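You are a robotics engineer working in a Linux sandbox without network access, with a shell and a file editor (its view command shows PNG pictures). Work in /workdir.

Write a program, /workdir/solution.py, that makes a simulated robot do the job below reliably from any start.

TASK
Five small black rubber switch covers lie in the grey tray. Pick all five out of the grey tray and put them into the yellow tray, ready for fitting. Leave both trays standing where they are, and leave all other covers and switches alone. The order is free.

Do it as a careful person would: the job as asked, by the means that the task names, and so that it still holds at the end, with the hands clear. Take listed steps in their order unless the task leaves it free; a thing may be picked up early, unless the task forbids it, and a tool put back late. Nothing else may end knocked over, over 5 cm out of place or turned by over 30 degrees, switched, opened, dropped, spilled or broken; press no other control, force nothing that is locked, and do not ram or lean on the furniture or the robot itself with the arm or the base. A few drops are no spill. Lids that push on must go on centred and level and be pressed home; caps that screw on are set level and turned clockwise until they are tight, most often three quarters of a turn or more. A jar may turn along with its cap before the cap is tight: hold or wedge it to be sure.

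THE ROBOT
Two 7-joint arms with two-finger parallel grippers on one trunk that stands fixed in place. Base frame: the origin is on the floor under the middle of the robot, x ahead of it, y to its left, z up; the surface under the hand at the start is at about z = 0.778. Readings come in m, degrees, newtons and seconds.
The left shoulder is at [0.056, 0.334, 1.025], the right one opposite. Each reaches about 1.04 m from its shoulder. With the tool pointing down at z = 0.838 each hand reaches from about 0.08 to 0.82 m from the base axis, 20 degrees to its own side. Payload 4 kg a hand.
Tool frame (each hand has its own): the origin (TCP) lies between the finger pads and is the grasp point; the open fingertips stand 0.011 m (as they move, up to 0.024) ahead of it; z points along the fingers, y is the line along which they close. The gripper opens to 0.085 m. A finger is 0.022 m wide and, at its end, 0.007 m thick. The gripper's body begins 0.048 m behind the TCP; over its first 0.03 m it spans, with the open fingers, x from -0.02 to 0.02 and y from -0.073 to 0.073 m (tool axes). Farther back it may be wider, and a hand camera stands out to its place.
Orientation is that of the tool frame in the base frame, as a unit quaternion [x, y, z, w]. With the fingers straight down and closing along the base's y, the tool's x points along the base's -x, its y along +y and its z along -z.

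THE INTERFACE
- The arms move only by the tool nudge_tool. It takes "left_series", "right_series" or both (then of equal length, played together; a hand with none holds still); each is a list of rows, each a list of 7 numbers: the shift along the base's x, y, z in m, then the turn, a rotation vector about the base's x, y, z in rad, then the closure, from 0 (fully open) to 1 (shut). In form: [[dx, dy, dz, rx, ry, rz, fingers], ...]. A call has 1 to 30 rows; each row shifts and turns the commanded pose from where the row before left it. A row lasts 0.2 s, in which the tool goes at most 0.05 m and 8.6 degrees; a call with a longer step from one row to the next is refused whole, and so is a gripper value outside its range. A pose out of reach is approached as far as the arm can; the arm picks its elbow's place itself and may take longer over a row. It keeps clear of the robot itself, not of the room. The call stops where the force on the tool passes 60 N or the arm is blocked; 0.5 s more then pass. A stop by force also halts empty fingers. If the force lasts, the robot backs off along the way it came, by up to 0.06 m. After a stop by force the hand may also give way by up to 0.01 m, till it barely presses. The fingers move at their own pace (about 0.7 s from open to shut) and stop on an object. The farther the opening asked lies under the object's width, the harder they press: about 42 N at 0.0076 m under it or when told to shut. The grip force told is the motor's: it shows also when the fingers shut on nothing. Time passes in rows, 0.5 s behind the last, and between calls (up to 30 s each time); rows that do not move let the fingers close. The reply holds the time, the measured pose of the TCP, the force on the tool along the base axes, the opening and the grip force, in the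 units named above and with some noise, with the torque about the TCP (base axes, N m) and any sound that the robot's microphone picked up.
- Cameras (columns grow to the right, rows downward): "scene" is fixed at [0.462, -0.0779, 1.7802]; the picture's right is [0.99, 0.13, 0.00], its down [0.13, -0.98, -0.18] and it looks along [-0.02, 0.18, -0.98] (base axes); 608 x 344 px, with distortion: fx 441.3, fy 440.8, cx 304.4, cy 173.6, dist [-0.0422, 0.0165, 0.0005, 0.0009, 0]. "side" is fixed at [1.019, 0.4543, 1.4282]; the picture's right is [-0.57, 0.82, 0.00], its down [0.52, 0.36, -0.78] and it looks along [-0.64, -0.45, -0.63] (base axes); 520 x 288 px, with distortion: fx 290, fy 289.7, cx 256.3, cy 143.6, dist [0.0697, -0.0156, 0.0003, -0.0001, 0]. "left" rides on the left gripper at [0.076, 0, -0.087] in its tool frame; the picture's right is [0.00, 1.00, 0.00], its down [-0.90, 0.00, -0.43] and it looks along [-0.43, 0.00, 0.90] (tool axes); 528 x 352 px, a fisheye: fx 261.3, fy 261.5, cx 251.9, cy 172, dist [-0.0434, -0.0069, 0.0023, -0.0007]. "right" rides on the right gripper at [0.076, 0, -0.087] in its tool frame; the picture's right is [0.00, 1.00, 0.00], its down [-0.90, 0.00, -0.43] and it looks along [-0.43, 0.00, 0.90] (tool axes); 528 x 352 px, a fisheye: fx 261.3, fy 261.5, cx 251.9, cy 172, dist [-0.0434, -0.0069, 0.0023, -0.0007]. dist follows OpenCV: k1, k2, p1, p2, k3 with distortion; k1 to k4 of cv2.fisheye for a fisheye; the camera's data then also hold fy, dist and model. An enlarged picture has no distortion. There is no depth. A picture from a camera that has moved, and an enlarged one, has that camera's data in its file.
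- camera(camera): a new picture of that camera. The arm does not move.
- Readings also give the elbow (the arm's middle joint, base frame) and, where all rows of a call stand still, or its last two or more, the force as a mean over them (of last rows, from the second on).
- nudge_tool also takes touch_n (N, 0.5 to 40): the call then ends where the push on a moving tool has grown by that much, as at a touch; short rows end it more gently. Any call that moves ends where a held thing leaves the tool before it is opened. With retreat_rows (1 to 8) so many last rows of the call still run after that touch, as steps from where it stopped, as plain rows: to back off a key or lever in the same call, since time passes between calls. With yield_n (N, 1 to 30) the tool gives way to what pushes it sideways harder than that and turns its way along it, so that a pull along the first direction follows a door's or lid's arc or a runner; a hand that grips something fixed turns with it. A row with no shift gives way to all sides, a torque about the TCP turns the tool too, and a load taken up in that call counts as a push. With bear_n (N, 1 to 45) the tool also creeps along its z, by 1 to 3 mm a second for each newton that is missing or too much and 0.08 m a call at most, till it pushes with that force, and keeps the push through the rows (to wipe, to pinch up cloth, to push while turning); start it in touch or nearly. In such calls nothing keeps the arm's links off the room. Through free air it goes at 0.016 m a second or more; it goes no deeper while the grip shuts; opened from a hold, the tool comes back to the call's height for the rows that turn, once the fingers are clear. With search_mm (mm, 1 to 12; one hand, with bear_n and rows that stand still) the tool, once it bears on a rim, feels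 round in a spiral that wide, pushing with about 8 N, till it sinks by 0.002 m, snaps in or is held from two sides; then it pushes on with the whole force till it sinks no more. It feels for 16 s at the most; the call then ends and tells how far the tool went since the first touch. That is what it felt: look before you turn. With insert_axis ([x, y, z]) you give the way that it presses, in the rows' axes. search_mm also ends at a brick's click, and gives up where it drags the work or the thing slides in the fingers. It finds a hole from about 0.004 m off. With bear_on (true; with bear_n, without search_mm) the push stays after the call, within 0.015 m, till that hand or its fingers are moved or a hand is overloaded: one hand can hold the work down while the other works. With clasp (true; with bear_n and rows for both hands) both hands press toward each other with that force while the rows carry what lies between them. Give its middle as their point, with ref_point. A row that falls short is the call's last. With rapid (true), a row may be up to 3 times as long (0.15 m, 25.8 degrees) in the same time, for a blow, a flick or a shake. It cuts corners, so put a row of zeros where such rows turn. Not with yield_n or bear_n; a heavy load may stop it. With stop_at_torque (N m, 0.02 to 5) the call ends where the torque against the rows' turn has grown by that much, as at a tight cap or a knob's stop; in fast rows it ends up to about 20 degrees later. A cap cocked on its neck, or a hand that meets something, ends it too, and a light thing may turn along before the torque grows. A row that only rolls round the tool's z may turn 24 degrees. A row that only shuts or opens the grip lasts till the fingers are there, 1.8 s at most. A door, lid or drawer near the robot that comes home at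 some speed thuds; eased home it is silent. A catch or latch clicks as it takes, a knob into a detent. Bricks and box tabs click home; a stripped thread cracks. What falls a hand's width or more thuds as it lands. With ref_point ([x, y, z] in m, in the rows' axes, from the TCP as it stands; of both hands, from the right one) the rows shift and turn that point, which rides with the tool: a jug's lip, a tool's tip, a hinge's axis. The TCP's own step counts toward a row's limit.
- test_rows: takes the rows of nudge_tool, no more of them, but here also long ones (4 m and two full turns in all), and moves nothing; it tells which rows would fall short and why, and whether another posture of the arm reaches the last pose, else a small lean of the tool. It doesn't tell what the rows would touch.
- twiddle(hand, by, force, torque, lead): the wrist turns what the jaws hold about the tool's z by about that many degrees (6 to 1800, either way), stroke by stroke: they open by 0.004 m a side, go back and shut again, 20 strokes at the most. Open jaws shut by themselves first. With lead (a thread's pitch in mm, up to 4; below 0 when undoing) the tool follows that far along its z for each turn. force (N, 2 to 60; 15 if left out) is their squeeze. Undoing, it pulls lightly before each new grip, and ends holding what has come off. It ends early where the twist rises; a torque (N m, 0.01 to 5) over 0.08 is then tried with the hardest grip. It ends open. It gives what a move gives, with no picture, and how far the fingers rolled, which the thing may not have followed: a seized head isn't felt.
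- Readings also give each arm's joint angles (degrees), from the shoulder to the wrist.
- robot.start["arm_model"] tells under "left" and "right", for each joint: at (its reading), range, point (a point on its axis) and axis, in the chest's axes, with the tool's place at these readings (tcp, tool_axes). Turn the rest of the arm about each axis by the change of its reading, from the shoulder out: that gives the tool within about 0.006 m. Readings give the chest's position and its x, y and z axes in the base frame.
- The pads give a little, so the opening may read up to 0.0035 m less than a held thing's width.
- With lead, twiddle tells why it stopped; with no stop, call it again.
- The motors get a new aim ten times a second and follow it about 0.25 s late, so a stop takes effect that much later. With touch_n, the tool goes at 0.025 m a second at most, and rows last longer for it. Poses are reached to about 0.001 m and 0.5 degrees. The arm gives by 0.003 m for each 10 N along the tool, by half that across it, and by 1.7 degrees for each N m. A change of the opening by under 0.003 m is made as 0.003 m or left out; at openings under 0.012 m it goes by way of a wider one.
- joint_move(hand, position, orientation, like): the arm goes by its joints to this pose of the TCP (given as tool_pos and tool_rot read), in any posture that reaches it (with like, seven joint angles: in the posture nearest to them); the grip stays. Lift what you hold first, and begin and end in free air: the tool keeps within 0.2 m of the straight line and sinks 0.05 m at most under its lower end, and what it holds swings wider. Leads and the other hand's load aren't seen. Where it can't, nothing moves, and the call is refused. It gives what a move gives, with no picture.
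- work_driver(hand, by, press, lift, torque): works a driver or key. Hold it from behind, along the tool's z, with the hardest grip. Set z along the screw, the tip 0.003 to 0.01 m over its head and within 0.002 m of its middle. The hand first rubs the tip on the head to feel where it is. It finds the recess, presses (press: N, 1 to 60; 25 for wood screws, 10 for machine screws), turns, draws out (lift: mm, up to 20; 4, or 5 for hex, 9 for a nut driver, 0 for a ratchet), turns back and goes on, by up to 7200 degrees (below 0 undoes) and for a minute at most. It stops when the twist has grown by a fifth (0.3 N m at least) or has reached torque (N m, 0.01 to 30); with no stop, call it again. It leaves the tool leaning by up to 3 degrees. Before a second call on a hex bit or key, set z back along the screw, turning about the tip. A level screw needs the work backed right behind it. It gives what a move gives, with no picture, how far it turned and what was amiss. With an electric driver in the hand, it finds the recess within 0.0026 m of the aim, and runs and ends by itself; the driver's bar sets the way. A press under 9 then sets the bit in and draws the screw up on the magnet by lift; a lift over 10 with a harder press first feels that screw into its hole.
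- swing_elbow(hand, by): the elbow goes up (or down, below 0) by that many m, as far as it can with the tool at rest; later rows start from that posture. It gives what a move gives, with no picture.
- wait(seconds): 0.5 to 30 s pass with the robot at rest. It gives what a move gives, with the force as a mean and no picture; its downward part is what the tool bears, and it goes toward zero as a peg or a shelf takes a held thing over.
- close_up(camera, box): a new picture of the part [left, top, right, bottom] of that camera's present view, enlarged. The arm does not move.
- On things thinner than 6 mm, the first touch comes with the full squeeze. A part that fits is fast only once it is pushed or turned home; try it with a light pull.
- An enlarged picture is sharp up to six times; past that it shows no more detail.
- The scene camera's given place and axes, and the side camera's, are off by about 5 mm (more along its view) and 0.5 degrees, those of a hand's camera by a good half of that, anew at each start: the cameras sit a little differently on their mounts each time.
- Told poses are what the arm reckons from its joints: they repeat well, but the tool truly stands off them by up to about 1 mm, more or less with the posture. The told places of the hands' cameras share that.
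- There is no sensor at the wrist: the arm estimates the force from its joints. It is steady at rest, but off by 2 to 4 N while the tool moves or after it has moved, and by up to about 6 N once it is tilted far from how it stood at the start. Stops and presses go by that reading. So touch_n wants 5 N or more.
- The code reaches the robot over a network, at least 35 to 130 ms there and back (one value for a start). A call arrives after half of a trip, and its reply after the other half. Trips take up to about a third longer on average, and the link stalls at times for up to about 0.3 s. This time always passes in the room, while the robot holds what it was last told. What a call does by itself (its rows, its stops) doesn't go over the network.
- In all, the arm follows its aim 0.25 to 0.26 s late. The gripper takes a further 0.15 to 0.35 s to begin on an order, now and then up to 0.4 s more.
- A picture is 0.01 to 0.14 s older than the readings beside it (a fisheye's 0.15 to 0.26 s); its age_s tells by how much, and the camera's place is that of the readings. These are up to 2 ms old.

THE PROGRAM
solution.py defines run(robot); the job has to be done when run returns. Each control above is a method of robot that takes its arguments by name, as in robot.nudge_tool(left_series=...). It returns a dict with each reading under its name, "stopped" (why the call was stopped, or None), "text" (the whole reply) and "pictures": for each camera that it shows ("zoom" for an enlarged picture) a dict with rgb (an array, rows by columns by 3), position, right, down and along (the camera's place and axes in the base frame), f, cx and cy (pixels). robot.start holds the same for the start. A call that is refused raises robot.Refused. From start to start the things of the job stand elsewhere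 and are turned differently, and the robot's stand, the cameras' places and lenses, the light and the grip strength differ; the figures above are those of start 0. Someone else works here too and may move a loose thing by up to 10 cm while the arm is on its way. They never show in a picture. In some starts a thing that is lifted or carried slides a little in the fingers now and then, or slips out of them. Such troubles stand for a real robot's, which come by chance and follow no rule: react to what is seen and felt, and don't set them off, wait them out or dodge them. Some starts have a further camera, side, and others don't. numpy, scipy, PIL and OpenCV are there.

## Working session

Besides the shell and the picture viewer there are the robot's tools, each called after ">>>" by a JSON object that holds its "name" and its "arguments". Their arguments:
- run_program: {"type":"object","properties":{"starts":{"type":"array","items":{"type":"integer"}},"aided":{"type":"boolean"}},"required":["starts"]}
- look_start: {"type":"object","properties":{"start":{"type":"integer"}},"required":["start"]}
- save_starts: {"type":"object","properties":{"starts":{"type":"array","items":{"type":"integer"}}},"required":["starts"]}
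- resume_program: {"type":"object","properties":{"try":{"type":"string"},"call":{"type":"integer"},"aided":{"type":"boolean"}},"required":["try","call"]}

Start 0 reads:
time: 0.0
left_tool_pos: [0.4558, 0.2954, 1.038]
left_tool_rot: [0.0, 1.0, -0.001, 0.0]
left_contact_force: [0.0, 0.0, 0.0]
left_torque: [0.0, 0.0, 0.0]
left_gripper_width: 0.0852
left_grasp_force: 0.1
left_joint angles: [-44.0, 45.0, -95.6, 91.4, 44.8, 93.0, 129.1]
left_elbow: [0.2618, 0.5431, 1.3271]
right_tool_pos: [0.3647, -0.0905, 1.1356]
right_tool_rot: [0.0, 1.0, 0.0, -0.001]
right_contact_force: [0.0, 0.0, 0.0]
right_torque: [0.0, 0.0, 0.0]
right_gripper_width: 0.0852
right_grasp_force: 0.1
right_joint angles: [37.7, 10.1, -0.3, 78.8, 0.0, 91.2, 142.0]
right_elbow: [0.122, -0.2889, 1.4389]
chest position: [-0.0002, -0.0001, 1.0247]
chest axes: [[1.0, 0.0002, 0.0], [-0.0002, 1.0, 0.0], [0.0, 0.0, 1.0]]
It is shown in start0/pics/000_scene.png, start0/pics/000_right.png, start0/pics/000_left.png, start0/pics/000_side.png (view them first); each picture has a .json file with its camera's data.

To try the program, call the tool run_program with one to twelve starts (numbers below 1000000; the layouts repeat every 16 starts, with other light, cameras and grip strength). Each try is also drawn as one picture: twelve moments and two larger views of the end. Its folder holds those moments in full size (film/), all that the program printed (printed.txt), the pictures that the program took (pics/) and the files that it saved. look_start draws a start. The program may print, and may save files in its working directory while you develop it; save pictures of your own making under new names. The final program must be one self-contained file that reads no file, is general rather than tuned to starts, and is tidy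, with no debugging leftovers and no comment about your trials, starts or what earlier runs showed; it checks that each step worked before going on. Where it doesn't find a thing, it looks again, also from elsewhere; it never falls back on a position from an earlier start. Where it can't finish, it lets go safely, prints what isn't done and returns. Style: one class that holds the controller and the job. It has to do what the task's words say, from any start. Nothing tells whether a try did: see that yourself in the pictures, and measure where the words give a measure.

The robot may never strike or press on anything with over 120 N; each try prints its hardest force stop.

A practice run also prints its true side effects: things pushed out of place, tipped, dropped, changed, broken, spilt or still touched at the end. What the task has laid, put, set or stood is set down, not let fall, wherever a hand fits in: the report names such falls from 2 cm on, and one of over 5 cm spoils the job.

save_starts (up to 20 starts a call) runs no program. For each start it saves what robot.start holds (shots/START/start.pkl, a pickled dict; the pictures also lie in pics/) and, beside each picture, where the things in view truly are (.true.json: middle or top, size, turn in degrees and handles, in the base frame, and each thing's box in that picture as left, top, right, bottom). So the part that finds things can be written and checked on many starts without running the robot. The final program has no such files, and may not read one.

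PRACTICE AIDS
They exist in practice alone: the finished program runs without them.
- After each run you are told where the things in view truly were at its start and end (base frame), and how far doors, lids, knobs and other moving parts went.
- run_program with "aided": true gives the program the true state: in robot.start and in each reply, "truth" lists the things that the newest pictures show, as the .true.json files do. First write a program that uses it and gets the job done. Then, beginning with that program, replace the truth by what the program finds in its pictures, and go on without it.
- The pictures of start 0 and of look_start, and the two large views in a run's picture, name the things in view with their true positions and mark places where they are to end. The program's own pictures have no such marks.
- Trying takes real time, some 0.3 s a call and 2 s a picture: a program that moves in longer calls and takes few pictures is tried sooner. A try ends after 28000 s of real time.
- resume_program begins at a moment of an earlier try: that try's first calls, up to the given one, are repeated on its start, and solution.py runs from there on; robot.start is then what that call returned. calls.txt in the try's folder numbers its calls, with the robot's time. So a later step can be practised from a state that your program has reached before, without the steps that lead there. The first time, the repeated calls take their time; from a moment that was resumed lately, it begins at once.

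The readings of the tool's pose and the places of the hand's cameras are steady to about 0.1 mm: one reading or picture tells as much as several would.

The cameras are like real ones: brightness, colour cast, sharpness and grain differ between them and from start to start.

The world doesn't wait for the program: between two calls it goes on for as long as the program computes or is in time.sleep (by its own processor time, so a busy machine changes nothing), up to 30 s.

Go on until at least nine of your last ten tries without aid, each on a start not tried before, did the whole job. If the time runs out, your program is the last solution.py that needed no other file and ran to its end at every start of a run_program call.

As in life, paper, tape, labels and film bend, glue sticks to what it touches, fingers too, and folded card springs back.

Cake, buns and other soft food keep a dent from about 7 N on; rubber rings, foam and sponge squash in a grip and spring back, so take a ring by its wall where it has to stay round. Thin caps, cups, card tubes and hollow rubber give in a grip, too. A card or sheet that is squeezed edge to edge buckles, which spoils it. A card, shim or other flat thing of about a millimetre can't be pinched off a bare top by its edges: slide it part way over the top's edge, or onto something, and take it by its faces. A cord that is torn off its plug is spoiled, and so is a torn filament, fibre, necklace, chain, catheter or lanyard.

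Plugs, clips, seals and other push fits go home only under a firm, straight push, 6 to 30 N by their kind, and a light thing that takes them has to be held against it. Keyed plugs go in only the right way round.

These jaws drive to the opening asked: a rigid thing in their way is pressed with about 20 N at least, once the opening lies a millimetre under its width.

```bash
cd /workdir; ls -laR . | head -50; cat start0/pics/*.json; nproc; python3 -c "import cv2, scipy, numpy; print(cv2.__version__, scipy.__version__, numpy.__version__)"; pip list 2>/dev/null
```

```text
.:
total 16
drwxr-xr-x  4 agent agent 4096 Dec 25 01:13 .
drwxr-xr-x 22 root  root  4096 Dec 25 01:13 ..
drwxr-xr-x  2 agent agent 4096 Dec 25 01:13 pics
drwxr-xr-x  3 agent agent 4096 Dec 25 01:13 start0

./pics:
total 8
drwxr-xr-x 2 agent agent 4096 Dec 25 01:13 .
drwxr-xr-x 4 agent agent 4096 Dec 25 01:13 ..

./start0:
total 12
drwxr-xr-x 3 agent agent 4096 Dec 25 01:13 .
drwxr-xr-x 4 agent agent 4096 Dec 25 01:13 ..
drwxr-xr-x 2 agent agent 4096 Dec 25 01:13 pics

./start0/pics:
total 1020
drwxr-xr-x 2 agent agent   4096 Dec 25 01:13 .
drwxr-xr-x 3 agent agent   4096 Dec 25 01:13 ..
-rw-r--r-- 1 agent agent    274 Jan  1  1970 000_left.json
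-rw-r--r-- 1 agent agent 253374 Jan  1  1970 000_left.png
-rw-r--r-- 1 agent agent    273 Jan  1  1970 000_right.json
-rw-r--r-- 1 agent agent 244500 Jan  1  1970 000_right.png
-rw-r--r-- 1 agent agent    274 Jan  1  1970 000_scene.json
-rw-r--r-- 1 agent agent 312636 Jan  1  1970 000_scene.png
-rw-r--r-- 1 agent agent    275 Jan  1  1970 000_side.json
-rw-r--r-- 1 agent agent 200829 Jan  1  1970 000_side.png
{"position": [0.3798, 0.295, 1.1242], "right": [0.0011, 1.0, -0.0009], "down": [0.9031, -0.0006, 0.4294], "along": [0.4294, -0.0013, -0.9031], "f": 261.3, "cx": 251.9, "cy": 172.0, "fy": 261.5, "dist": [-0.0434, -0.0069, 0.0023, -0.0007], "model": "fisheye", "age_s": 0.199}{"position": [0.2876, -0.0899, 1.2232], "right": [0.0007, 1.0, -0.0], "down": [0.9034, -0.0007, 0.4289], "along": [0.4289, -0.0004, -0.9034], "f": 261.3, "cx": 251.9, "cy": 172.0, "fy": 261.5, "dist": [-0.0434, -0.0069, 0.0023, -0.0007], "model": "fisheye", "age_s": 0.175}{"position": [0.462, -0.0779, 1.7802], "right": [0.9917, 0.1286, 0.0], "down": [0.1265, -0.9753, -0.1811], "along": [-0.0233, 0.1796, -0.9835], "f": 441.3, "cx": 304.4, "cy": 173.6, "fy": 440.8, "dist": [-0.0422, 0.0165, 0.0005, 0.0009, 0], "model": "radial", "age_s": 0.02}{"position": [1.019, 0.4543, 1.4282], "right": [-0.5722, 0.8201, 0.0], "down": [0.5153, 0.3595, -0.7779], "along": [-0.638, -0.4451, -0.6283], "f": 290.0, "cx": 256.3, "cy": 143.6, "fy": 289.7, "dist": [0.0697, -0.0156, 0.0003, -0.0001, 0], "model": "radial", "age_s": 0.034}2
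4.12.0 1.16.1 2.3.5
```

View /workdir/start0/pics/000_scene.png

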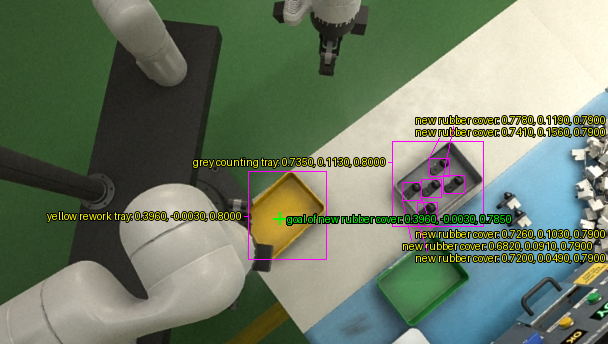

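View /workdir/start0/pics/000_right.png

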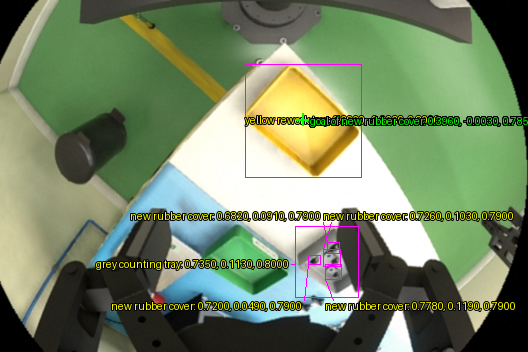

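View /workdir/start0/pics/000_left.png

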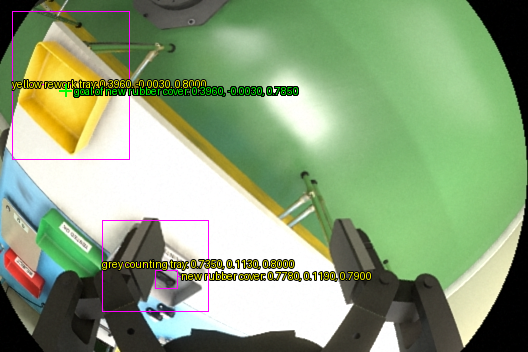

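View /workdir/start0/pics/000_side.png

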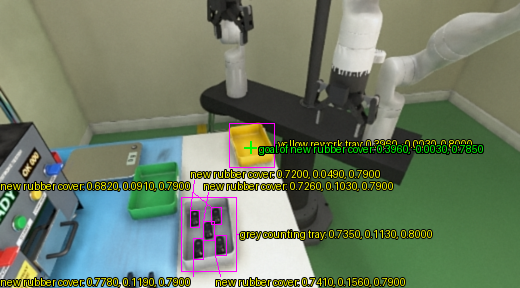

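>>> {"name": "save_starts", "arguments": {"starts": [0,1,2,3,4,5,6,7,8,9,10,11,12,13,14,15]}}

```text
shots/0: start.pkl, pics/000_scene.true.json, pics/000_right.true.json, pics/000_left.true.json, pics/000_side.true.json
shots/1: start.pkl, pics/000_scene.true.json, pics/000_right.true.json, pics/000_left.true.json, pics/000_side.true.json
shots/2: start.pkl, pics/000_scene.true.json, pics/000_right.true.json, pics/000_left.true.json, pics/000_side.true.json
shots/3: start.pkl, pics/000_scene.true.json, pics/000_right.true.json, pics/000_left.true.json, pics/000_side.true.json
shots/4: start.pkl, pics/000_scene.true.json, pics/000_right.true.json, pics/000_left.true.json, pics/000_side.true.json
shots/5: start.pkl, pics/000_scene.true.json, pics/000_right.true.json, pics/000_left.true.json, pics/000_side.true.json
shots/6: start.pkl, pics/000_scene.true.json, pics/000_right.true.json, pics/000_left.true.json, pics/000_side.true.json
shots/7: start.pkl, pics/000_scene.true.json, pics/000_right.true.json, pics/000_left.true.json, pics/000_side.true.json
shots/8: start.pkl, pics/000_scene.true.json, pics/000_right.true.json, pics/000_left.true.json, pics/000_side.true.json
shots/9: start.pkl, pics/000_scene.true.json, pics/000_right.true.json, pics/000_left.true.json, pics/000_side.true.json
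shots/10: start.pkl, pics/000_scene.true.json, pics/000_right.true.json, pics/000_left.true.json, pics/000_side.true.json
shots/11: start.pkl, pics/000_scene.true.json, pics/000_right.true.json, pics/000_left.true.json, pics/000_side.true.json
shots/12: start.pkl, pics/000_scene.true.json, pics/000_right.true.json, pics/000_left.true.json, pics/000_side.true.json
shots/13: start.pkl, pics/000_scene.true.json, pics/000_right.true.json, pics/000_left.true.json, pics/000_side.true.json
shots/14: start.pkl, pics/000_scene.true.json, pics/000_right.true.json, pics/000_left.true.json, pics/000_side.true.json
shots/15: start.pkl, pics/000_scene.true.json, pics/000_right.true.json, pics/000_left.true.json, pics/000_side.true.json
```

```bash
cd /workdir; ls shots/0 shots/0/pics; cat shots/0/pics/000_scene.true.json; echo; python3 -c "
import pickle
d=pickle.load(open('shots/0/start.pkl','rb'))
for k,v in d.items():
    if k=='pictures':
        for c,p in v.items(): print(c,{a:(b if a!='rgb' else b.shape) for a,b in p.items()})
    else: print(k,repr(v))
"
```

```text
shots/0:
pics
start.pkl

shots/0/pics:
000_left.json
000_left.png
000_left.true.json
000_right.json
000_right.png
000_right.true.json
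000_scene.json
000_scene.png
000_scene.true.json
000_side.json
000_side.png
000_side.true.json
{"time_s": 0.0, "things": [{"name": "new rubber cover", "centre": [0.726, 0.103, 0.79], "size": [0.05, 0.022, 0.015], "yaw": -133.0, "tilt": 0, "foot_top_z": [0.782, 0.797], "box": [421, 179, 441, 197]}, {"name": "yellow rework tray", "centre": [0.396, -0.003, 0.8], "size": [0.17, 0.12, 0.045], "yaw": 50.0, "tilt": 0, "foot_top_z": [0.778, 0.823], "box": [248, 171, 326, 259]}, {"name": "new rubber cover", "centre": [0.741, 0.156, 0.79], "size": [0.05, 0.022, 0.015], "yaw": -135.0, "tilt": 0, "foot_top_z": [0.782, 0.797], "box": [429, 158, 449, 176]}, {"name": "new rubber cover", "centre": [0.682, 0.091, 0.79], "size": [0.05, 0.022, 0.015], "yaw": -133.0, "tilt": 0, "foot_top_z": [0.782, 0.797], "box": [402, 182, 421, 200]}, {"name": "new rubber cover", "centre": [0.778, 0.119, 0.79], "size": [0.05, 0.022, 0.015], "yaw": -135.0, "tilt": 0, "foot_top_z": [0.782, 0.797], "box": [443, 175, 464, 193]}, {"name": "new rubber cover", "centre": [0.72, 0.049, 0.79], "size": [0.05, 0.022, 0.015], "yaw": -135.0, "tilt": 0, "foot_top_z": [0.782, 0.797], "box": [417, 202, 437, 220]}, {"name": "grey counting tray", "centre": [0.735, 0.113, 0.8], "size": [0.17, 0.12, 0.045], "yaw": -135.0, "tilt": 0, "foot_top_z": [0.778, 0.823], "box": [392, 141, 483, 226]}]}
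stopped None
text 'time: 0.0\nleft_tool_pos: [0.4558, 0.2954, 1.038]\nleft_tool_rot: [0.0, 1.0, -0.001, 0.0]\nleft_contact_force: [0.0, 0.0, 0.0]\nleft_torque: [0.0, 0.0, 0.0]\nleft_gripper_width: 0.0852\nleft_grasp_force: 0.1\nleft_joint angles: [-44.0, 45.0, -95.6, 91.4, 44.8, 93.0, 129.1]\nleft_elbow: [0.2618, 0.5431, 1.3271]\nright_tool_pos: [0.3647, -0.0905, 1.1356]\nright_tool_rot: [0.0, 1.0, 0.0, -0.001]\nright_contact_force: [0.0, 0.0, 0.0]\nright_torque: [0.0, 0.0, 0.0]\nright_gripper_width: 0.0852\nright_grasp_force: 0.1\nright_joint angles: [37.7, 10.1, -0.3, 78.8, 0.0, 91.2, 142.0]\nright_elbow: [0.122, -0.2889, 1.4389]\nchest position: [-0.0002, -0.0001, 1.0247]\nchest axes: [[1.0, 0.0002, 0.0], [-0.0002, 1.0, 0.0], [0.0, 0.0, 1.0]]'
time 0.0
left_tool_pos [0.4558, 0.2954, 1.038]
left_tool_rot [0.0, 1.0, -0.001, 0.0]
left_contact_force [0.0, 0.0, 0.0]
left_torque [0.0, 0.0, 0.0]
left_gripper_width 0.0852
left_grasp_force 0.1
left_joint angles [-44.0, 45.0, -95.6, 91.4, 44.8, 93.0, 129.1]
left_elbow [0.2618, 0.5431, 1.3271]
right_tool_pos [0.3647, -0.0905, 1.1356]
right_tool_rot [0.0, 1.0, 0.0, -0.001]
right_contact_force [0.0, 0.0, 0.0]
right_torque [0.0, 0.0, 0.0]
right_gripper_width 0.0852
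right_grasp_force 0.1
right_joint angles [37.7, 10.1, -0.3, 78.8, 0.0, 91.2, 142.0]
right_elbow [0.122, -0.2889, 1.4389]
chest position [-0.0002, -0.0001, 1.0247]
chest axes [[1.0, 0.0002, 0.0], [-0.0002, 1.0, 0.0], [0.0, 0.0, 1.0]]
scene {'position': array([ 0.462 , -0.0779,  1.7802]), 'right': array([0.9917, 0.1286, 0.    ]), 'down': array([ 0.1265, -0.9753, -0.1811]), 'along': array([-0.0233,  0.1796, -0.9835]), 'f': 441.3, 'cx': 304.4, 'cy': 173.6, 'fy': 440.8, 'dist': array([-0.0422,  0.0165,  0.0005,  0.0009,  0.    ]), 'model': 'radial', 'age_s': 0.02, 'rgb': (344, 608, 3)}
right {'position': array([ 0.2876, -0.0899,  1.2232]), 'right': array([ 7.e-04,  1.e+00, -0.e+00]), 'down': array([ 9.034e-01, -7.000e-04,  4.289e-01]), 'along': array([ 4.289e-01, -4.000e-04, -9.034e-01]), 'f': 261.3, 'cx': 251.9, 'cy': 172.0, 'fy': 261.5, 'dist': array([-0.0434, -0.0069,  0.0023, -0.0007]), 'model': 'fisheye', 'age_s': 0.175, 'rgb': (352, 528, 3)}
left {'position': array([0.3798, 0.295 , 1.1242]), 'right': array([ 1.1e-03,  1.0e+00, -9.0e-04]), 'down': array([ 9.031e-01, -6.000e-04,  4.294e-01]), 'along': array([ 0.4294, -0.0013, -0.9031]), 'f': 261.3, 'cx': 251.9, 'cy': 172.0, 'fy': 261.5, 'dist': array([-0.0434, -0.0069,  0.0023, -0.0007]), 'model': 'fisheye', 'age_s': 0.199, 'rgb': (352, 528, 3)}
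side {'position': array([1.019 , 0.4543, 1.4282]), 'right': array([-0.5722,  0.8201,  0.    ]), 'down': array([ 0.5153,  0.3595, -0.7779]), 'along': array([-0.638 , -0.4451, -0.6283]), 'f': 290.0, 'cx': 256.3, 'cy': 143.6, 'fy': 289.7, 'dist': array([ 0.0697, -0.0156,  0.0003, -0.0001,  0.    ]), 'model': 'radial', 'age_s': 0.034, 'rgb': (288, 520, 3)}
arm_model {'left': {'at': [-43.98, 45.04, -95.62, 91.39, 44.76, 92.96, 129.07], 'range': [[-175.0, 175.0], [-126.0, 126.0], [-175.0, 175.0], [2.0, 145.0], [-175.0, 175.0], [-117.0, 117.0], [-175.0, 175.0]], 'point': [[0.06, 0.33, -0.1284], [0.0563, 0.3339, 0.0], [0.159, 0.4418, 0.1486], [0.2624, 0.5426, 0.3018], [0.3898, 0.3782, 0.3172], [0.4563, 0.2959, 0.3227], [0.456, 0.2956, 0.1552]], 'axis': [[0.0, 0.0, -1.0], [-0.6945, 0.7195, 0.0], [0.5092, 0.4914, 0.7066], [0.574, 0.4178, -0.7042], [0.6288, -0.7758, 0.0522], [0.7769, 0.6296, -0.0014], [-0.0008, -0.0013, -1.0]], 'slides': [False, False, False, False, False, False, False], 'tcp': [0.4559, 0.2954, 0.0132], 'tool_axes': [[-1.0, 0.0009, 0.0008], [0.0009, 1.0, -0.0013], [-0.0008, -0.0013, -1.0]]}, 'right': {'at': [37.69, 10.09, -0.34, 78.78, 0.02, 91.21, 141.96], 'range': [[-175.0, 175.0], [-126.0, 126.0], [-175.0, 175.0], [2.0, 145.0], [-175.0, 175.0], [-117.0, 117.0], [-175.0, 175.0]], 'point': [[0.06, -0.33, -0.1284], [0.0633, -0.3343, 0.0], [0.0964, -0.3168, 0.2071], [0.1216, -0.2892, 0.4143], [0.2819, -0.1558, 0.4184], [0.3652, -0.0905, 0.4205], [0.3648, -0.0904, 0.253]], 'axis': [[0.0, 0.0, 1.0], [-0.6113, 0.7914, 0.0], [-0.1387, -0.1071, -0.9845], [-0.6159, 0.7878, 0.001], [-0.7877, -0.6158, -0.0198], [-0.6159, 0.7878, 0.0006], [0.0014, 0.0003, 1.0]], 'slides': [False, False, False, False, False, False, False], 'tcp': [0.3646, -0.0904, 0.111], 'tool_axes': [[-1.0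, 0.0004, 0.0014], [0.0004, 1.0, -0.0003], [-0.0014, -0.0003, -1.0]]}}
```

```bash
cd /workdir; mkdir -p dev; cat > dev/mont.py <<'E'
import pickle, numpy as np, cv2, sys
cam=sys.argv[1]; ids=[int(a) for a in sys.argv[3:]]
ims=[]
for s in ids:
    d=pickle.load(open(f'shots/{s}/start.pkl','rb'))
    if cam in d['pictures']:
        im=d['pictures'][cam]['rgb'][:,:,::-1].copy()
    else: im=np.zeros((344,608,3),np.uint8)
    c=np.zeros((360,640,3),np.uint8); h,w=im.shape[:2]
    c[:min(h,360),:min(w,640)]=im[:360,:640]
    cv2.putText(c,str(s),(5,20),0,0.7,(0,0,255),2)
    ims.append(c)
while len(ims)%2: ims.append(ims[0]*0)
cv2.imwrite(sys.argv[2],np.vstack([np.hstack(ims[i:i+2]) for i in range(0,len(ims),2)]))
E
python3 dev/mont.py scene dev/m1.png 0 1 2 3 4 5 6 7; python3 dev/mont.py scene dev/m2.png 8 9 10 11 12 13 14 15
python3 - <<'E'
import json,pickle,numpy as np
for s in range(16):
    d=pickle.load(open(f'/workdir/shots/{s}/start.pkl','rb'))
    print(s, d['left_tool_pos'], d['right_tool_pos'], d['left_tool_rot'],d['right_tool_rot'],{c:(p['rgb'].shape[:2],p['f']) for c,p in d['pictures'].items()}, d['pictures']['scene']['position'])
E
```

```text
0 [0.4558, 0.2954, 1.038] [0.3647, -0.0905, 1.1356] [0.0, 1.0, -0.001, 0.0] [0.0, 1.0, 0.0, -0.001] {'scene': ((344, 608), 441.3), 'right': ((352, 528), 261.3), 'left': ((352, 528), 261.3), 'side': ((288, 520), 290.0)} [ 0.462  -0.0779  1.7802]
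1 [0.4766, 0.2608, 1.0521] [0.36, -0.1103, 1.1429] [0.0, 1.0, 0.0, 0.0] [0.0, 1.0, 0.0, 0.0] {'scene': ((344, 608), 356.4), 'right': ((352, 528), 261.3), 'left': ((352, 528), 261.3), 'side': ((288, 520), 382.2)} [0.6839 0.1562 1.6913]
2 [0.4256, 0.1722, 1.1209] [0.4285, -0.1664, 1.0824] [-0.001, 1.0, 0.0, 0.0] [0.0, 1.0, 0.0, 0.0] {'scene': ((344, 608), 430.9), 'right': ((352, 528), 261.3), 'left': ((352, 528), 261.3), 'side': ((288, 520), 382.2)} [0.4762 0.137  1.7788]
3 [0.4298, 0.1646, 1.1279] [0.5012, -0.2115, 1.059] [-0.001, 1.0, 0.001, 0.002] [0.0, 1.0, 0.0, 0.0] {'scene': ((344, 608), 349.6), 'right': ((352, 528), 261.3), 'left': ((352, 528), 261.3), 'side': ((288, 520), 277.3)} [ 0.3754 -0.0028  1.7549]
4 [0.4788, 0.2579, 1.0616] [0.5192, -0.1608, 1.0345] [0.001, 1.0, 0.0, 0.0] [0.0, 1.0, 0.001, 0.0] {'scene': ((344, 608), 339.3), 'right': ((352, 528), 261.3), 'left': ((352, 528), 261.3), 'side': ((288, 520), 288.2)} [ 0.2989 -0.1969  1.7358]
5 [0.4678, 0.2765, 1.1004] [0.3612, -0.1057, 1.1403] [0.0, 1.0, 0.0, 0.0] [0.0, 1.0, 0.0, 0.0] {'scene': ((344, 608), 300.1), 'right': ((352, 528), 261.3), 'left': ((352, 528), 261.3), 'side': ((288, 520), 279.4)} [0.6293 0.0365 1.7712]
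6 [0.4159, 0.1954, 1.108] [0.4437, -0.1212, 1.0604] [0.0, 1.0, 0.0, 0.0] [0.001, 1.0, 0.0, 0.0] {'scene': ((344, 608), 427.6), 'right': ((352, 528), 261.3), 'left': ((352, 528), 261.3), 'side': ((288, 520), 382.2)} [0.5681 0.1483 1.7108]
7 [0.4157, 0.1954, 1.0992] [0.4271, -0.1711, 1.1416] [0.0, 1.0, -0.001, -0.001] [-0.001, 1.0, 0.001, 0.001] {'scene': ((344, 608), 421.8), 'right': ((352, 528), 261.3), 'left': ((352, 528), 261.3), 'side': ((288, 520), 382.2)} [0.4179 0.1117 1.7345]
8 [0.5099, 0.3653, 1.0618] [0.4504, -0.092, 1.1273] [-0.001, 1.0, 0.0, 0.0] [-0.001, 1.0, -0.001, -0.001] {'scene': ((344, 608), 346.1), 'right': ((352, 528), 261.3), 'left': ((352, 528), 261.3), 'side': ((288, 520), 382.2)} [0.7372 0.209  1.7097]
9 [0.4472, 0.309, 1.1131] [0.4413, -0.13, 1.0709] [0.0, 1.0, 0.0, 0.0] [0.0, 1.0, 0.001, 0.001] {'scene': ((344, 608), 385.8), 'right': ((352, 528), 261.3), 'left': ((352, 528), 261.3), 'side': ((288, 520), 263.3)} [ 0.3106 -0.1406  1.755 ]
10 [0.4153, 0.1977, 1.087] [0.4155, -0.1968, 1.1296] [0.0, 1.0, 0.0, 0.0] [0.0, 1.0, 0.0, 0.0] {'scene': ((344, 608), 321.0), 'right': ((352, 528), 261.3), 'left': ((352, 528), 261.3), 'side': ((288, 520), 367.9)} [0.7677 0.0723 1.7126]
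11 [0.4168, 0.1941, 1.1264] [0.4433, -0.1233, 1.1162] [0.0, 1.0, 0.0, 0.0] [0.0, 1.0, 0.0, 0.0] {'scene': ((344, 608), 441.3), 'right': ((352, 528), 261.3), 'left': ((352, 528), 261.3), 'side': ((288, 520), 289.6)} [0.4912 0.2111 1.768 ]
12 [0.463, 0.2841, 1.0807] [0.4281, -0.1674, 1.0707] [0.0, 1.0, 0.0, 0.0] [0.001, 1.0, -0.001, -0.001] {'scene': ((344, 608), 385.1), 'right': ((352, 528), 261.3), 'left': ((352, 528), 261.3), 'side': ((288, 520), 382.2)} [ 0.6818 -0.0282  1.7378]
13 [0.4017, 0.2233, 1.1073] [0.4336, -0.1533, 1.0578] [0.0, 1.0, -0.002, 0.0] [0.0, 1.0, 0.0, 0.0] {'scene': ((344, 608), 441.3), 'right': ((352, 528), 261.3), 'left': ((352, 528), 261.3), 'side': ((288, 520), 298.3)} [0.4006 0.2088 1.7269]
14 [0.4151, 0.197, 1.0948] [0.4242, -0.1773, 1.1359] [0.001, 1.0, 0.0, 0.0] [0.0, 1.0, -0.001, 0.002] {'scene': ((344, 608), 349.9), 'right': ((352, 528), 261.3), 'left': ((352, 528), 261.3), 'side': ((288, 520), 382.2)} [ 0.7461 -0.0442  1.6991]
15 [0.4627, 0.286, 1.0451] [0.436, -0.1471, 1.104] [-0.001, 1.0, -0.001, 0.0] [0.001, 1.0, 0.0, 0.001] {'scene': ((344, 608), 441.3), 'right': ((352, 528), 261.3), 'left': ((352, 528), 261.3), 'side': ((288, 520), 319.7)} [0.4977 0.0733 1.7962]
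```

View /workdir/dev/m1.png

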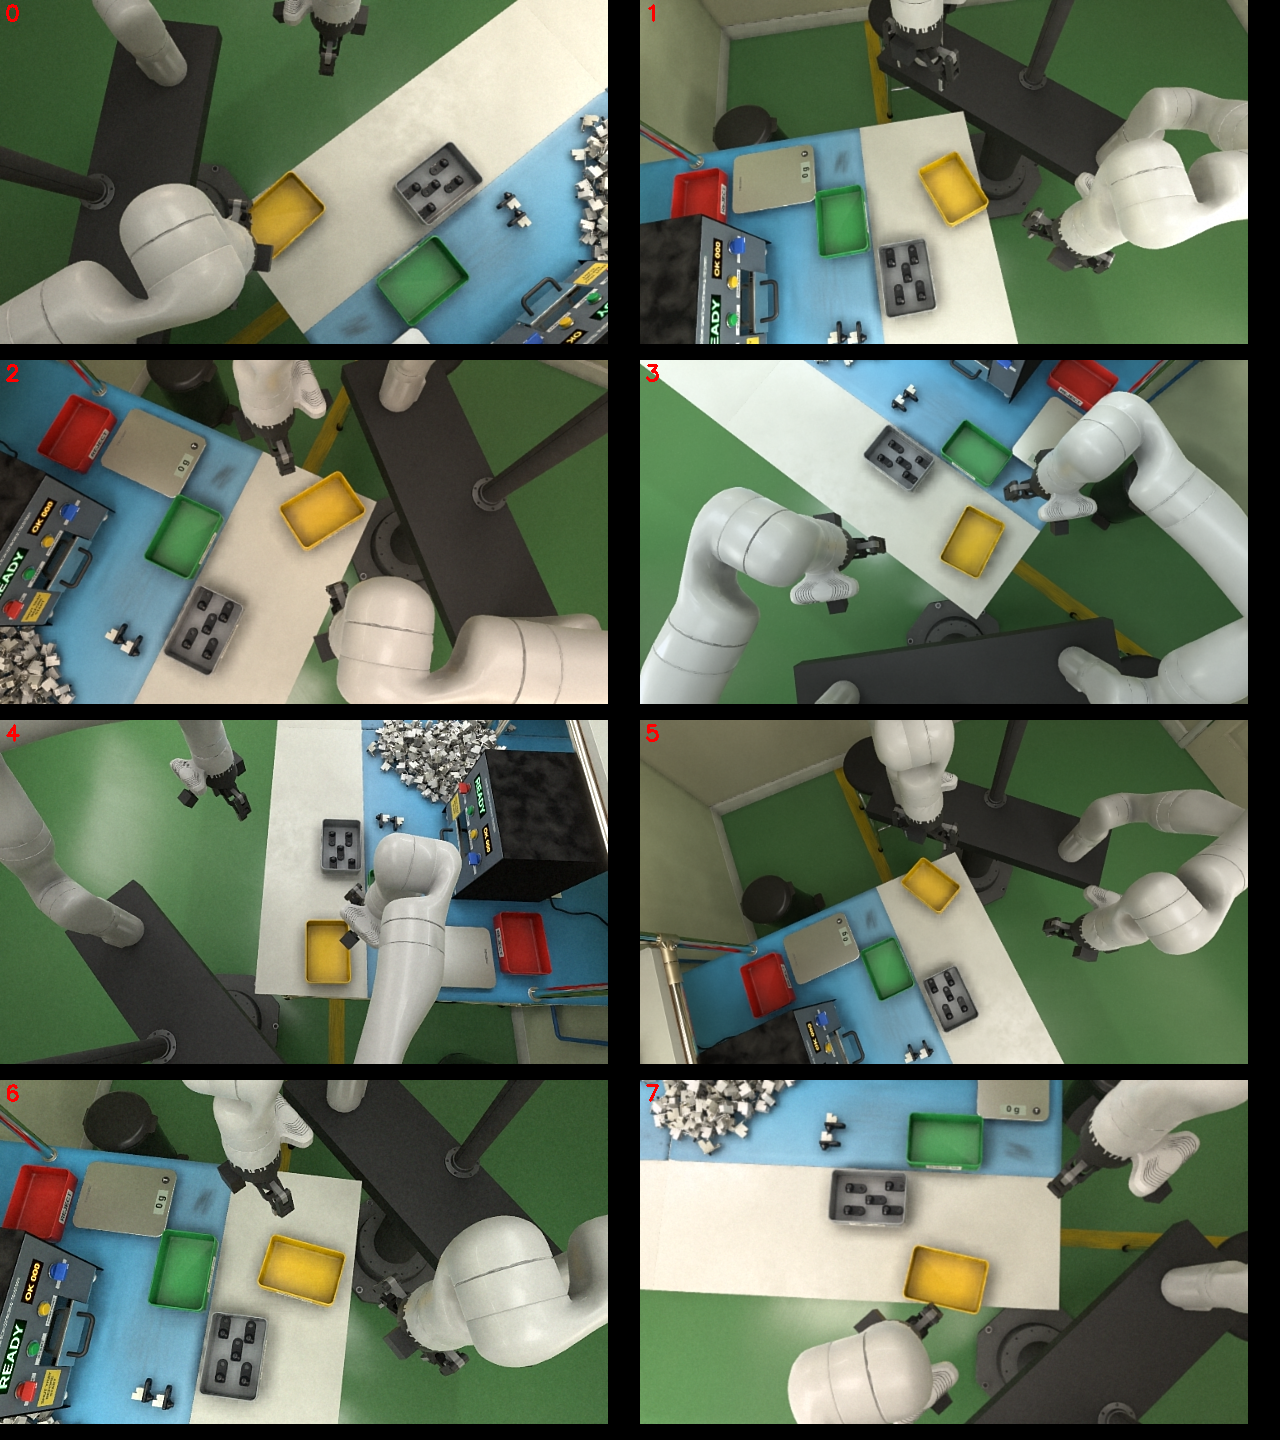

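View /workdir/dev/m2.png

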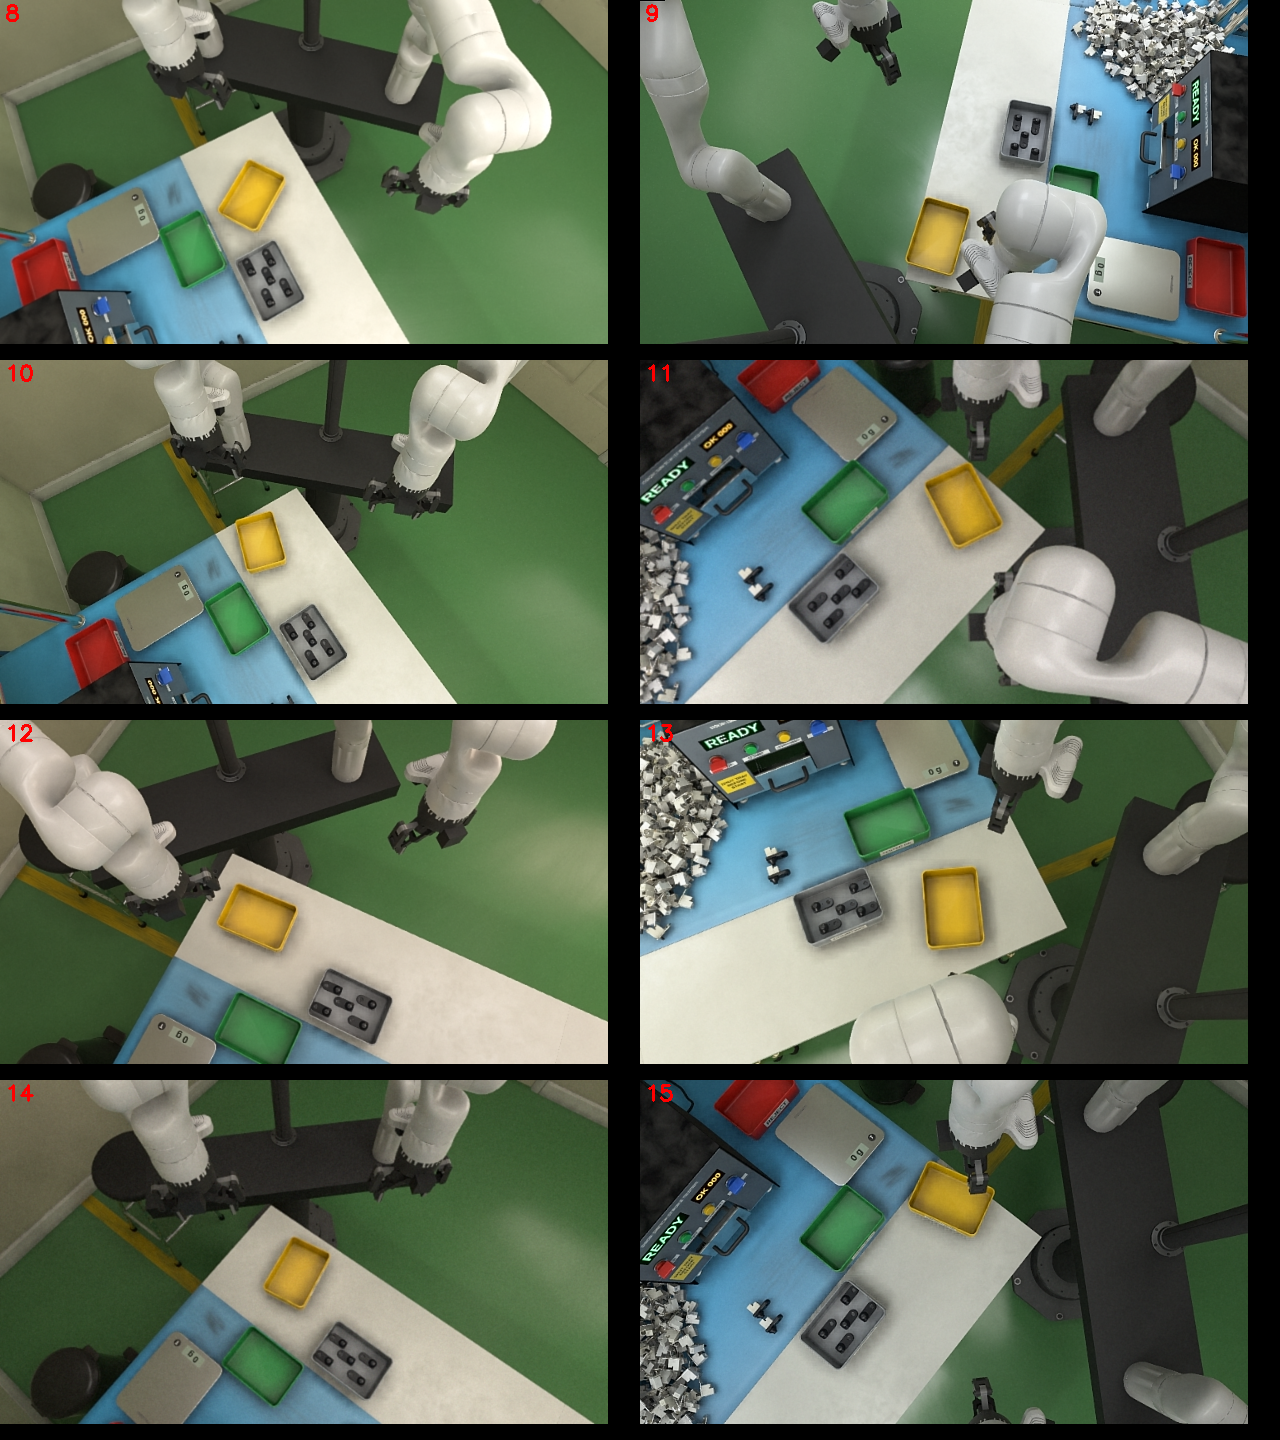

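```bash
cd /workdir; python3 - <<'E'
import json,pickle,numpy as np,glob
for s in range(16):
    th={}
    for f in glob.glob(f'shots/{s}/pics/*.true.json'):
        for t in json.load(open(f))['things']:
            th[(t['name'],tuple(t['centre']))]=t
    g=[t for t in th.values() if 'grey' in t['name']][0]
    y=[t for t in th.values() if 'yellow' in t['name']][0]
    print(s,'grey',g['centre'],g['size'],g['yaw'],'yel',y['centre'],y['size'],y['yaw'], set(k[0] for k in th))
    a=np.radians(g['yaw']);R=np.array([[np.cos(a),np.sin(a)],[-np.sin(a),np.cos(a)]])
    for t in th.values():
        if 'cover' in t['name']:
            print('    ',np.round(R@(np.array(t['centre'][:2])-g['centre'][:2]),3),t['size'],(t['yaw']-g['yaw']+180)%360-180,t['tilt'],t['foot_top_z'])
E
```

```text
0 grey [0.735, 0.113, 0.8] [0.17, 0.12, 0.045] -135.0 yel [0.396, -0.003, 0.8] [0.17, 0.12, 0.045] 50.0 {'yellow rework tray', 'new rubber cover', 'grey counting tray'}
     [0.013 0.001] [0.05, 0.022, 0.015] 2.0 0 [0.782, 0.797]
     [-0.035 -0.026] [0.05, 0.022, 0.015] 0.0 0 [0.782, 0.797]
     [ 0.053 -0.022] [0.05, 0.022, 0.015] 2.0 0 [0.782, 0.797]
     [-0.035  0.026] [0.05, 0.022, 0.015] 0.0 0 [0.782, 0.797]
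     [0.056 0.035] [0.05, 0.022, 0.015] 0.0 0 [0.782, 0.797]
1 grey [0.665, 0.043, 0.8] [0.17, 0.12, 0.045] -135.0 yel [0.416, 0.007, 0.8] [0.17, 0.12, 0.045] -116.0 {'yellow rework tray', 'new rubber cover', 'grey counting tray'}
     [0.013 0.001] [0.05, 0.022, 0.015] 2.0 0 [0.782, 0.797]
     [-0.033 -0.026] [0.05, 0.022, 0.015] 0.0 0 [0.782, 0.797]
     [ 0.054 -0.021] [0.05, 0.022, 0.015] 2.0 0 [0.782, 0.797]
     [-0.033  0.026] [0.05, 0.022, 0.015] 0.0 0 [0.782, 0.797]
     [0.057 0.035] [0.05, 0.022, 0.015] 0.0 0 [0.782, 0.797]
2 grey [0.7, 0.078, 0.8] [0.17, 0.12, 0.045] -135.0 yel [0.361, -0.088, 0.8] [0.17, 0.12, 0.045] -168.0 {'parts scale tare button', "tester's air valve", 'parts scale', 'yellow rework tray', 'green OK tray', 'new rubber cover', 'grey counting tray'}
     [0.013 0.001] [0.05, 0.022, 0.015] 2.0 0 [0.782, 0.797]
     [-0.035 -0.026] [0.05, 0.022, 0.015] 0.0 0 [0.782, 0.797]
     [ 0.054 -0.021] [0.05, 0.022, 0.015] 2.0 0 [0.782, 0.797]
     [-0.035  0.026] [0.05, 0.022, 0.015] 0.0 0 [0.782, 0.797]
     [0.057 0.035] [0.05, 0.022, 0.015] 0.0 0 [0.782, 0.797]
3 grey [0.7, 0.078, 0.8] [0.17, 0.12, 0.045] -135.0 yel [0.438, -0.089, 0.8] [0.17, 0.12, 0.045] -36.0 {'parts scale tare button', "tester's air valve", 'parts scale', 'count reset button', 'yellow rework tray', 'green OK tray', 'new rubber cover', 'grey counting tray'}
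     [0.013 0.001] [0.05, 0.022, 0.015] 2.0 0 [0.782, 0.797]
     [-0.035 -0.026] [0.05, 0.022, 0.015] 0.0 0 [0.782, 0.797]
     [ 0.054 -0.021] [0.05, 0.022, 0.015] 2.0 0 [0.782, 0.797]
     [-0.035  0.026] [0.05, 0.022, 0.015] 0.0 0 [0.782, 0.797]
     [0.057 0.035] [0.05, 0.022, 0.015] 0.0 0 [0.782, 0.797]
4 grey [0.7, 0.078, 0.8] [0.17, 0.12, 0.045] -135.0 yel [0.447, -0.124, 0.8] [0.17, 0.12, 0.045] 47.0 {'parts scale tare button', 'start button', "tester's air valve", 'parts scale', 'count reset button', 'yellow rework tray', 'green OK tray', 'new rubber cover', 'grey counting tray'}
     [0.013 0.001] [0.05, 0.022, 0.015] 2.0 0 [0.782, 0.797]
     [-0.034 -0.025] [0.05, 0.022, 0.015] 0.0 0 [0.782, 0.797]
     [ 0.054 -0.021] [0.05, 0.022, 0.015] 2.0 0 [0.782, 0.797]
     [-0.035  0.026] [0.05, 0.022, 0.015] 0.0 0 [0.782, 0.797]
     [0.057 0.035] [0.05, 0.022, 0.015] 0.0 0 [0.782, 0.797]
5 grey [0.7, 0.078, 0.8] [0.17, 0.12, 0.045] -135.0 yel [0.38, -0.105, 0.8] [0.17, 0.12, 0.045] -109.0 {'yellow rework tray', 'new rubber cover', 'grey counting tray'}
     [0.013 0.001] [0.05, 0.022, 0.015] 2.0 0 [0.782, 0.797]
     [-0.035 -0.026] [0.05, 0.022, 0.015] 0.0 0 [0.782, 0.797]
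     [ 0.054 -0.021] [0.05, 0.022, 0.015] 2.0 0 [0.782, 0.797]
     [-0.035  0.026] [0.05, 0.022, 0.015] 0.0 0 [0.782, 0.797]
     [0.057 0.035] [0.05, 0.022, 0.015] 0.0 0 [0.782, 0.797]
6 grey [0.665, 0.043, 0.8] [0.17, 0.12, 0.045] -135.0 yel [0.443, -0.015, 0.8] [0.17, 0.12, 0.045] 126.0 {'parts scale tare button', "tester's air valve", 'count reset button', 'yellow rework tray', "cover's boot", 'green OK tray', 'new rubber cover', 'grey counting tray'}
     [0.013 0.001] [0.05, 0.022, 0.015] 2.0 0 [0.782, 0.797]
     [-0.033 -0.026] [0.05, 0.022, 0.015] 0.0 0 [0.782, 0.797]
     [ 0.054 -0.021] [0.05, 0.022, 0.015] 2.0 0 [0.782, 0.797]
     [-0.033  0.026] [0.05, 0.022, 0.015] 0.0 0 [0.782, 0.797]
     [0.057 0.035] [0.05, 0.022, 0.015] 0.0 0 [0.782, 0.797]Traceback (most recent call last):
  File "<stdin>", line 13, in <module>
KeyError: 'size'
```

```bash
cd /workdir; python3 - <<'E'
import json,pickle,numpy as np,glob
other={}
for s in range(16):
    th={}
    for f in glob.glob(f'shots/{s}/pics/*.true.json'):
        for t in json.load(open(f))['things']:
            th[(t['name'],tuple(t.get('centre',t.get('top',[]))))]=t
    g=[t for t in th.values() if 'grey' in t['name']][0]
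    y=[t for t in th.values() if 'yellow' in t['name']][0]
    print(s,'grey',g['centre'],g['yaw'],'yel',y['centre'],y['yaw'])
    a=np.radians(g['yaw']);R=np.array([[np.cos(a),np.sin(a)],[-np.sin(a),np.cos(a)]])
    print('   ',[ (np.round(R@(np.array(t['centre'][:2])-g['centre'][:2]),3).tolist(),(t['yaw']-g['yaw']+180)%360-180) for t in th.values() if 'new rubber cover' == t['name']])
    for t in th.values():
        other[t['name']]=(s,t)
for k,v in other.items(): print(v)
E
```

```text
0 grey [0.735, 0.113, 0.8] -135.0 yel [0.396, -0.003, 0.8] 50.0
    [([0.013, 0.001], 2.0), ([-0.035, -0.026], 0.0), ([0.053, -0.022], 2.0), ([-0.035, 0.026], 0.0), ([0.056, 0.035], 0.0)]
1 grey [0.665, 0.043, 0.8] -135.0 yel [0.416, 0.007, 0.8] -116.0
    [([0.013, 0.001], 2.0), ([-0.033, -0.026], 0.0), ([0.054, -0.021], 2.0), ([-0.033, 0.026], 0.0), ([0.057, 0.035], 0.0)]
2 grey [0.7, 0.078, 0.8] -135.0 yel [0.361, -0.088, 0.8] -168.0
    [([0.013, 0.001], 2.0), ([-0.035, -0.026], 0.0), ([0.054, -0.021], 2.0), ([-0.035, 0.026], 0.0), ([0.057, 0.035], 0.0)]
3 grey [0.7, 0.078, 0.8] -135.0 yel [0.438, -0.089, 0.8] -36.0
    [([0.013, 0.001], 2.0), ([-0.035, -0.026], 0.0), ([0.054, -0.021], 2.0), ([-0.035, 0.026], 0.0), ([0.057, 0.035], 0.0)]
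4 grey [0.7, 0.078, 0.8] -135.0 yel [0.447, -0.124, 0.8] 47.0
    [([0.013, 0.001], 2.0), ([-0.034, -0.025], 0.0), ([0.054, -0.021], 2.0), ([-0.035, 0.026], 0.0), ([0.057, 0.035], 0.0)]
5 grey [0.7, 0.078, 0.8] -135.0 yel [0.38, -0.105, 0.8] -109.0
    [([0.013, 0.001], 2.0), ([-0.035, -0.026], 0.0), ([0.054, -0.021], 2.0), ([-0.035, 0.026], 0.0), ([0.057, 0.035], 0.0)]
6 grey [0.665, 0.043, 0.8] -135.0 yel [0.443, -0.015, 0.8] 126.0
    [([0.013, 0.001], 2.0), ([-0.033, -0.026], 0.0), ([0.054, -0.021], 2.0), ([-0.033, 0.026], 0.0), ([0.057, 0.035], 0.0)]
7 grey [0.7, 0.078, 0.8] -135.0 yel [0.448, 0.073, 0.8] 35.0
    [([0.013, 0.001], 2.0), ([-0.035, -0.026], 0.0), ([0.054, -0.021], 2.0), ([-0.035, 0.026], 0.0), ([0.057, 0.035], 0.0)]
8 grey [0.735, 0.113, 0.8] -135.0 yel [0.537, 0.0, 0.8] -11.0
    [([0.013, 0.001], 2.0), ([-0.035, -0.026], 0.0), ([0.053, -0.022], 2.0), ([-0.035, 0.026], 0.0), ([0.057, 0.035], 0.0)]Traceback (most recent call last):
  File "<stdin>", line 8, in <module>
IndexError: list index out of range
```

```bash
cd /workdir; cat > solution.py <<'E'
import numpy as np, pickle
from scipy.spatial.transform import Rotation as Rot
from PIL import Image

def run(robot):
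    st = robot.start
    th = st['truth']
    print(th)
    g = [t for t in th if 'grey' in t['name']][0]
    r = robot.close_up(camera='scene', box=[g['box'][0]-5, g['box'][1]-5, g['box'][2]+5, g['box'][3]+5]) if False else None
    def go(hand, pos, yaw, grip, cur):
        p0 = np.array(cur[hand+'_tool_pos']); R0 = Rot.from_quat(cur[hand+'_tool_rot'])
        R1 = Rot.from_euler('z', yaw, degrees=True)*Rot.from_quat([0,1,0,0])
        d = np.array(pos)-p0; rv = (R1*R0.inv()).as_rotvec()
        n = int(max(np.linalg.norm(d)/0.04, np.degrees(np.linalg.norm(rv))/8))+1
        rows = [list(d/n)+list(rv/n)+[grip]]*n
        r = robot.nudge_tool(**{hand+'_series': rows})
        print(r['text'], list(r['pictures']))
        return r
    c = np.array(g['centre'])
    cur = go('left', [c[0], c[1], 1.0], -45, 0, st)
    cur = robot.camera(camera='left')
    print(cur['text'], cur.keys())
    cur = go('left', [c[0], c[1], 0.92], 45, 0, cur)
    cur = robot.camera(camera='left')
    cur = go('left', [c[0], c[1], 0.86], 45, 0.5, cur)
    cur = robot.camera(camera='left')
    r = robot.close_up(camera='left', box=[150, 120, 350, 280])
    print({k:v for k,v in r['pictures']['zoom'].items() if k!='rgb'}, r['pictures']['zoom']['rgb'].shape)
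    r = robot.camera(camera='scene')
    r = robot.camera(camera='side')
E
```

```text
(no output)
```

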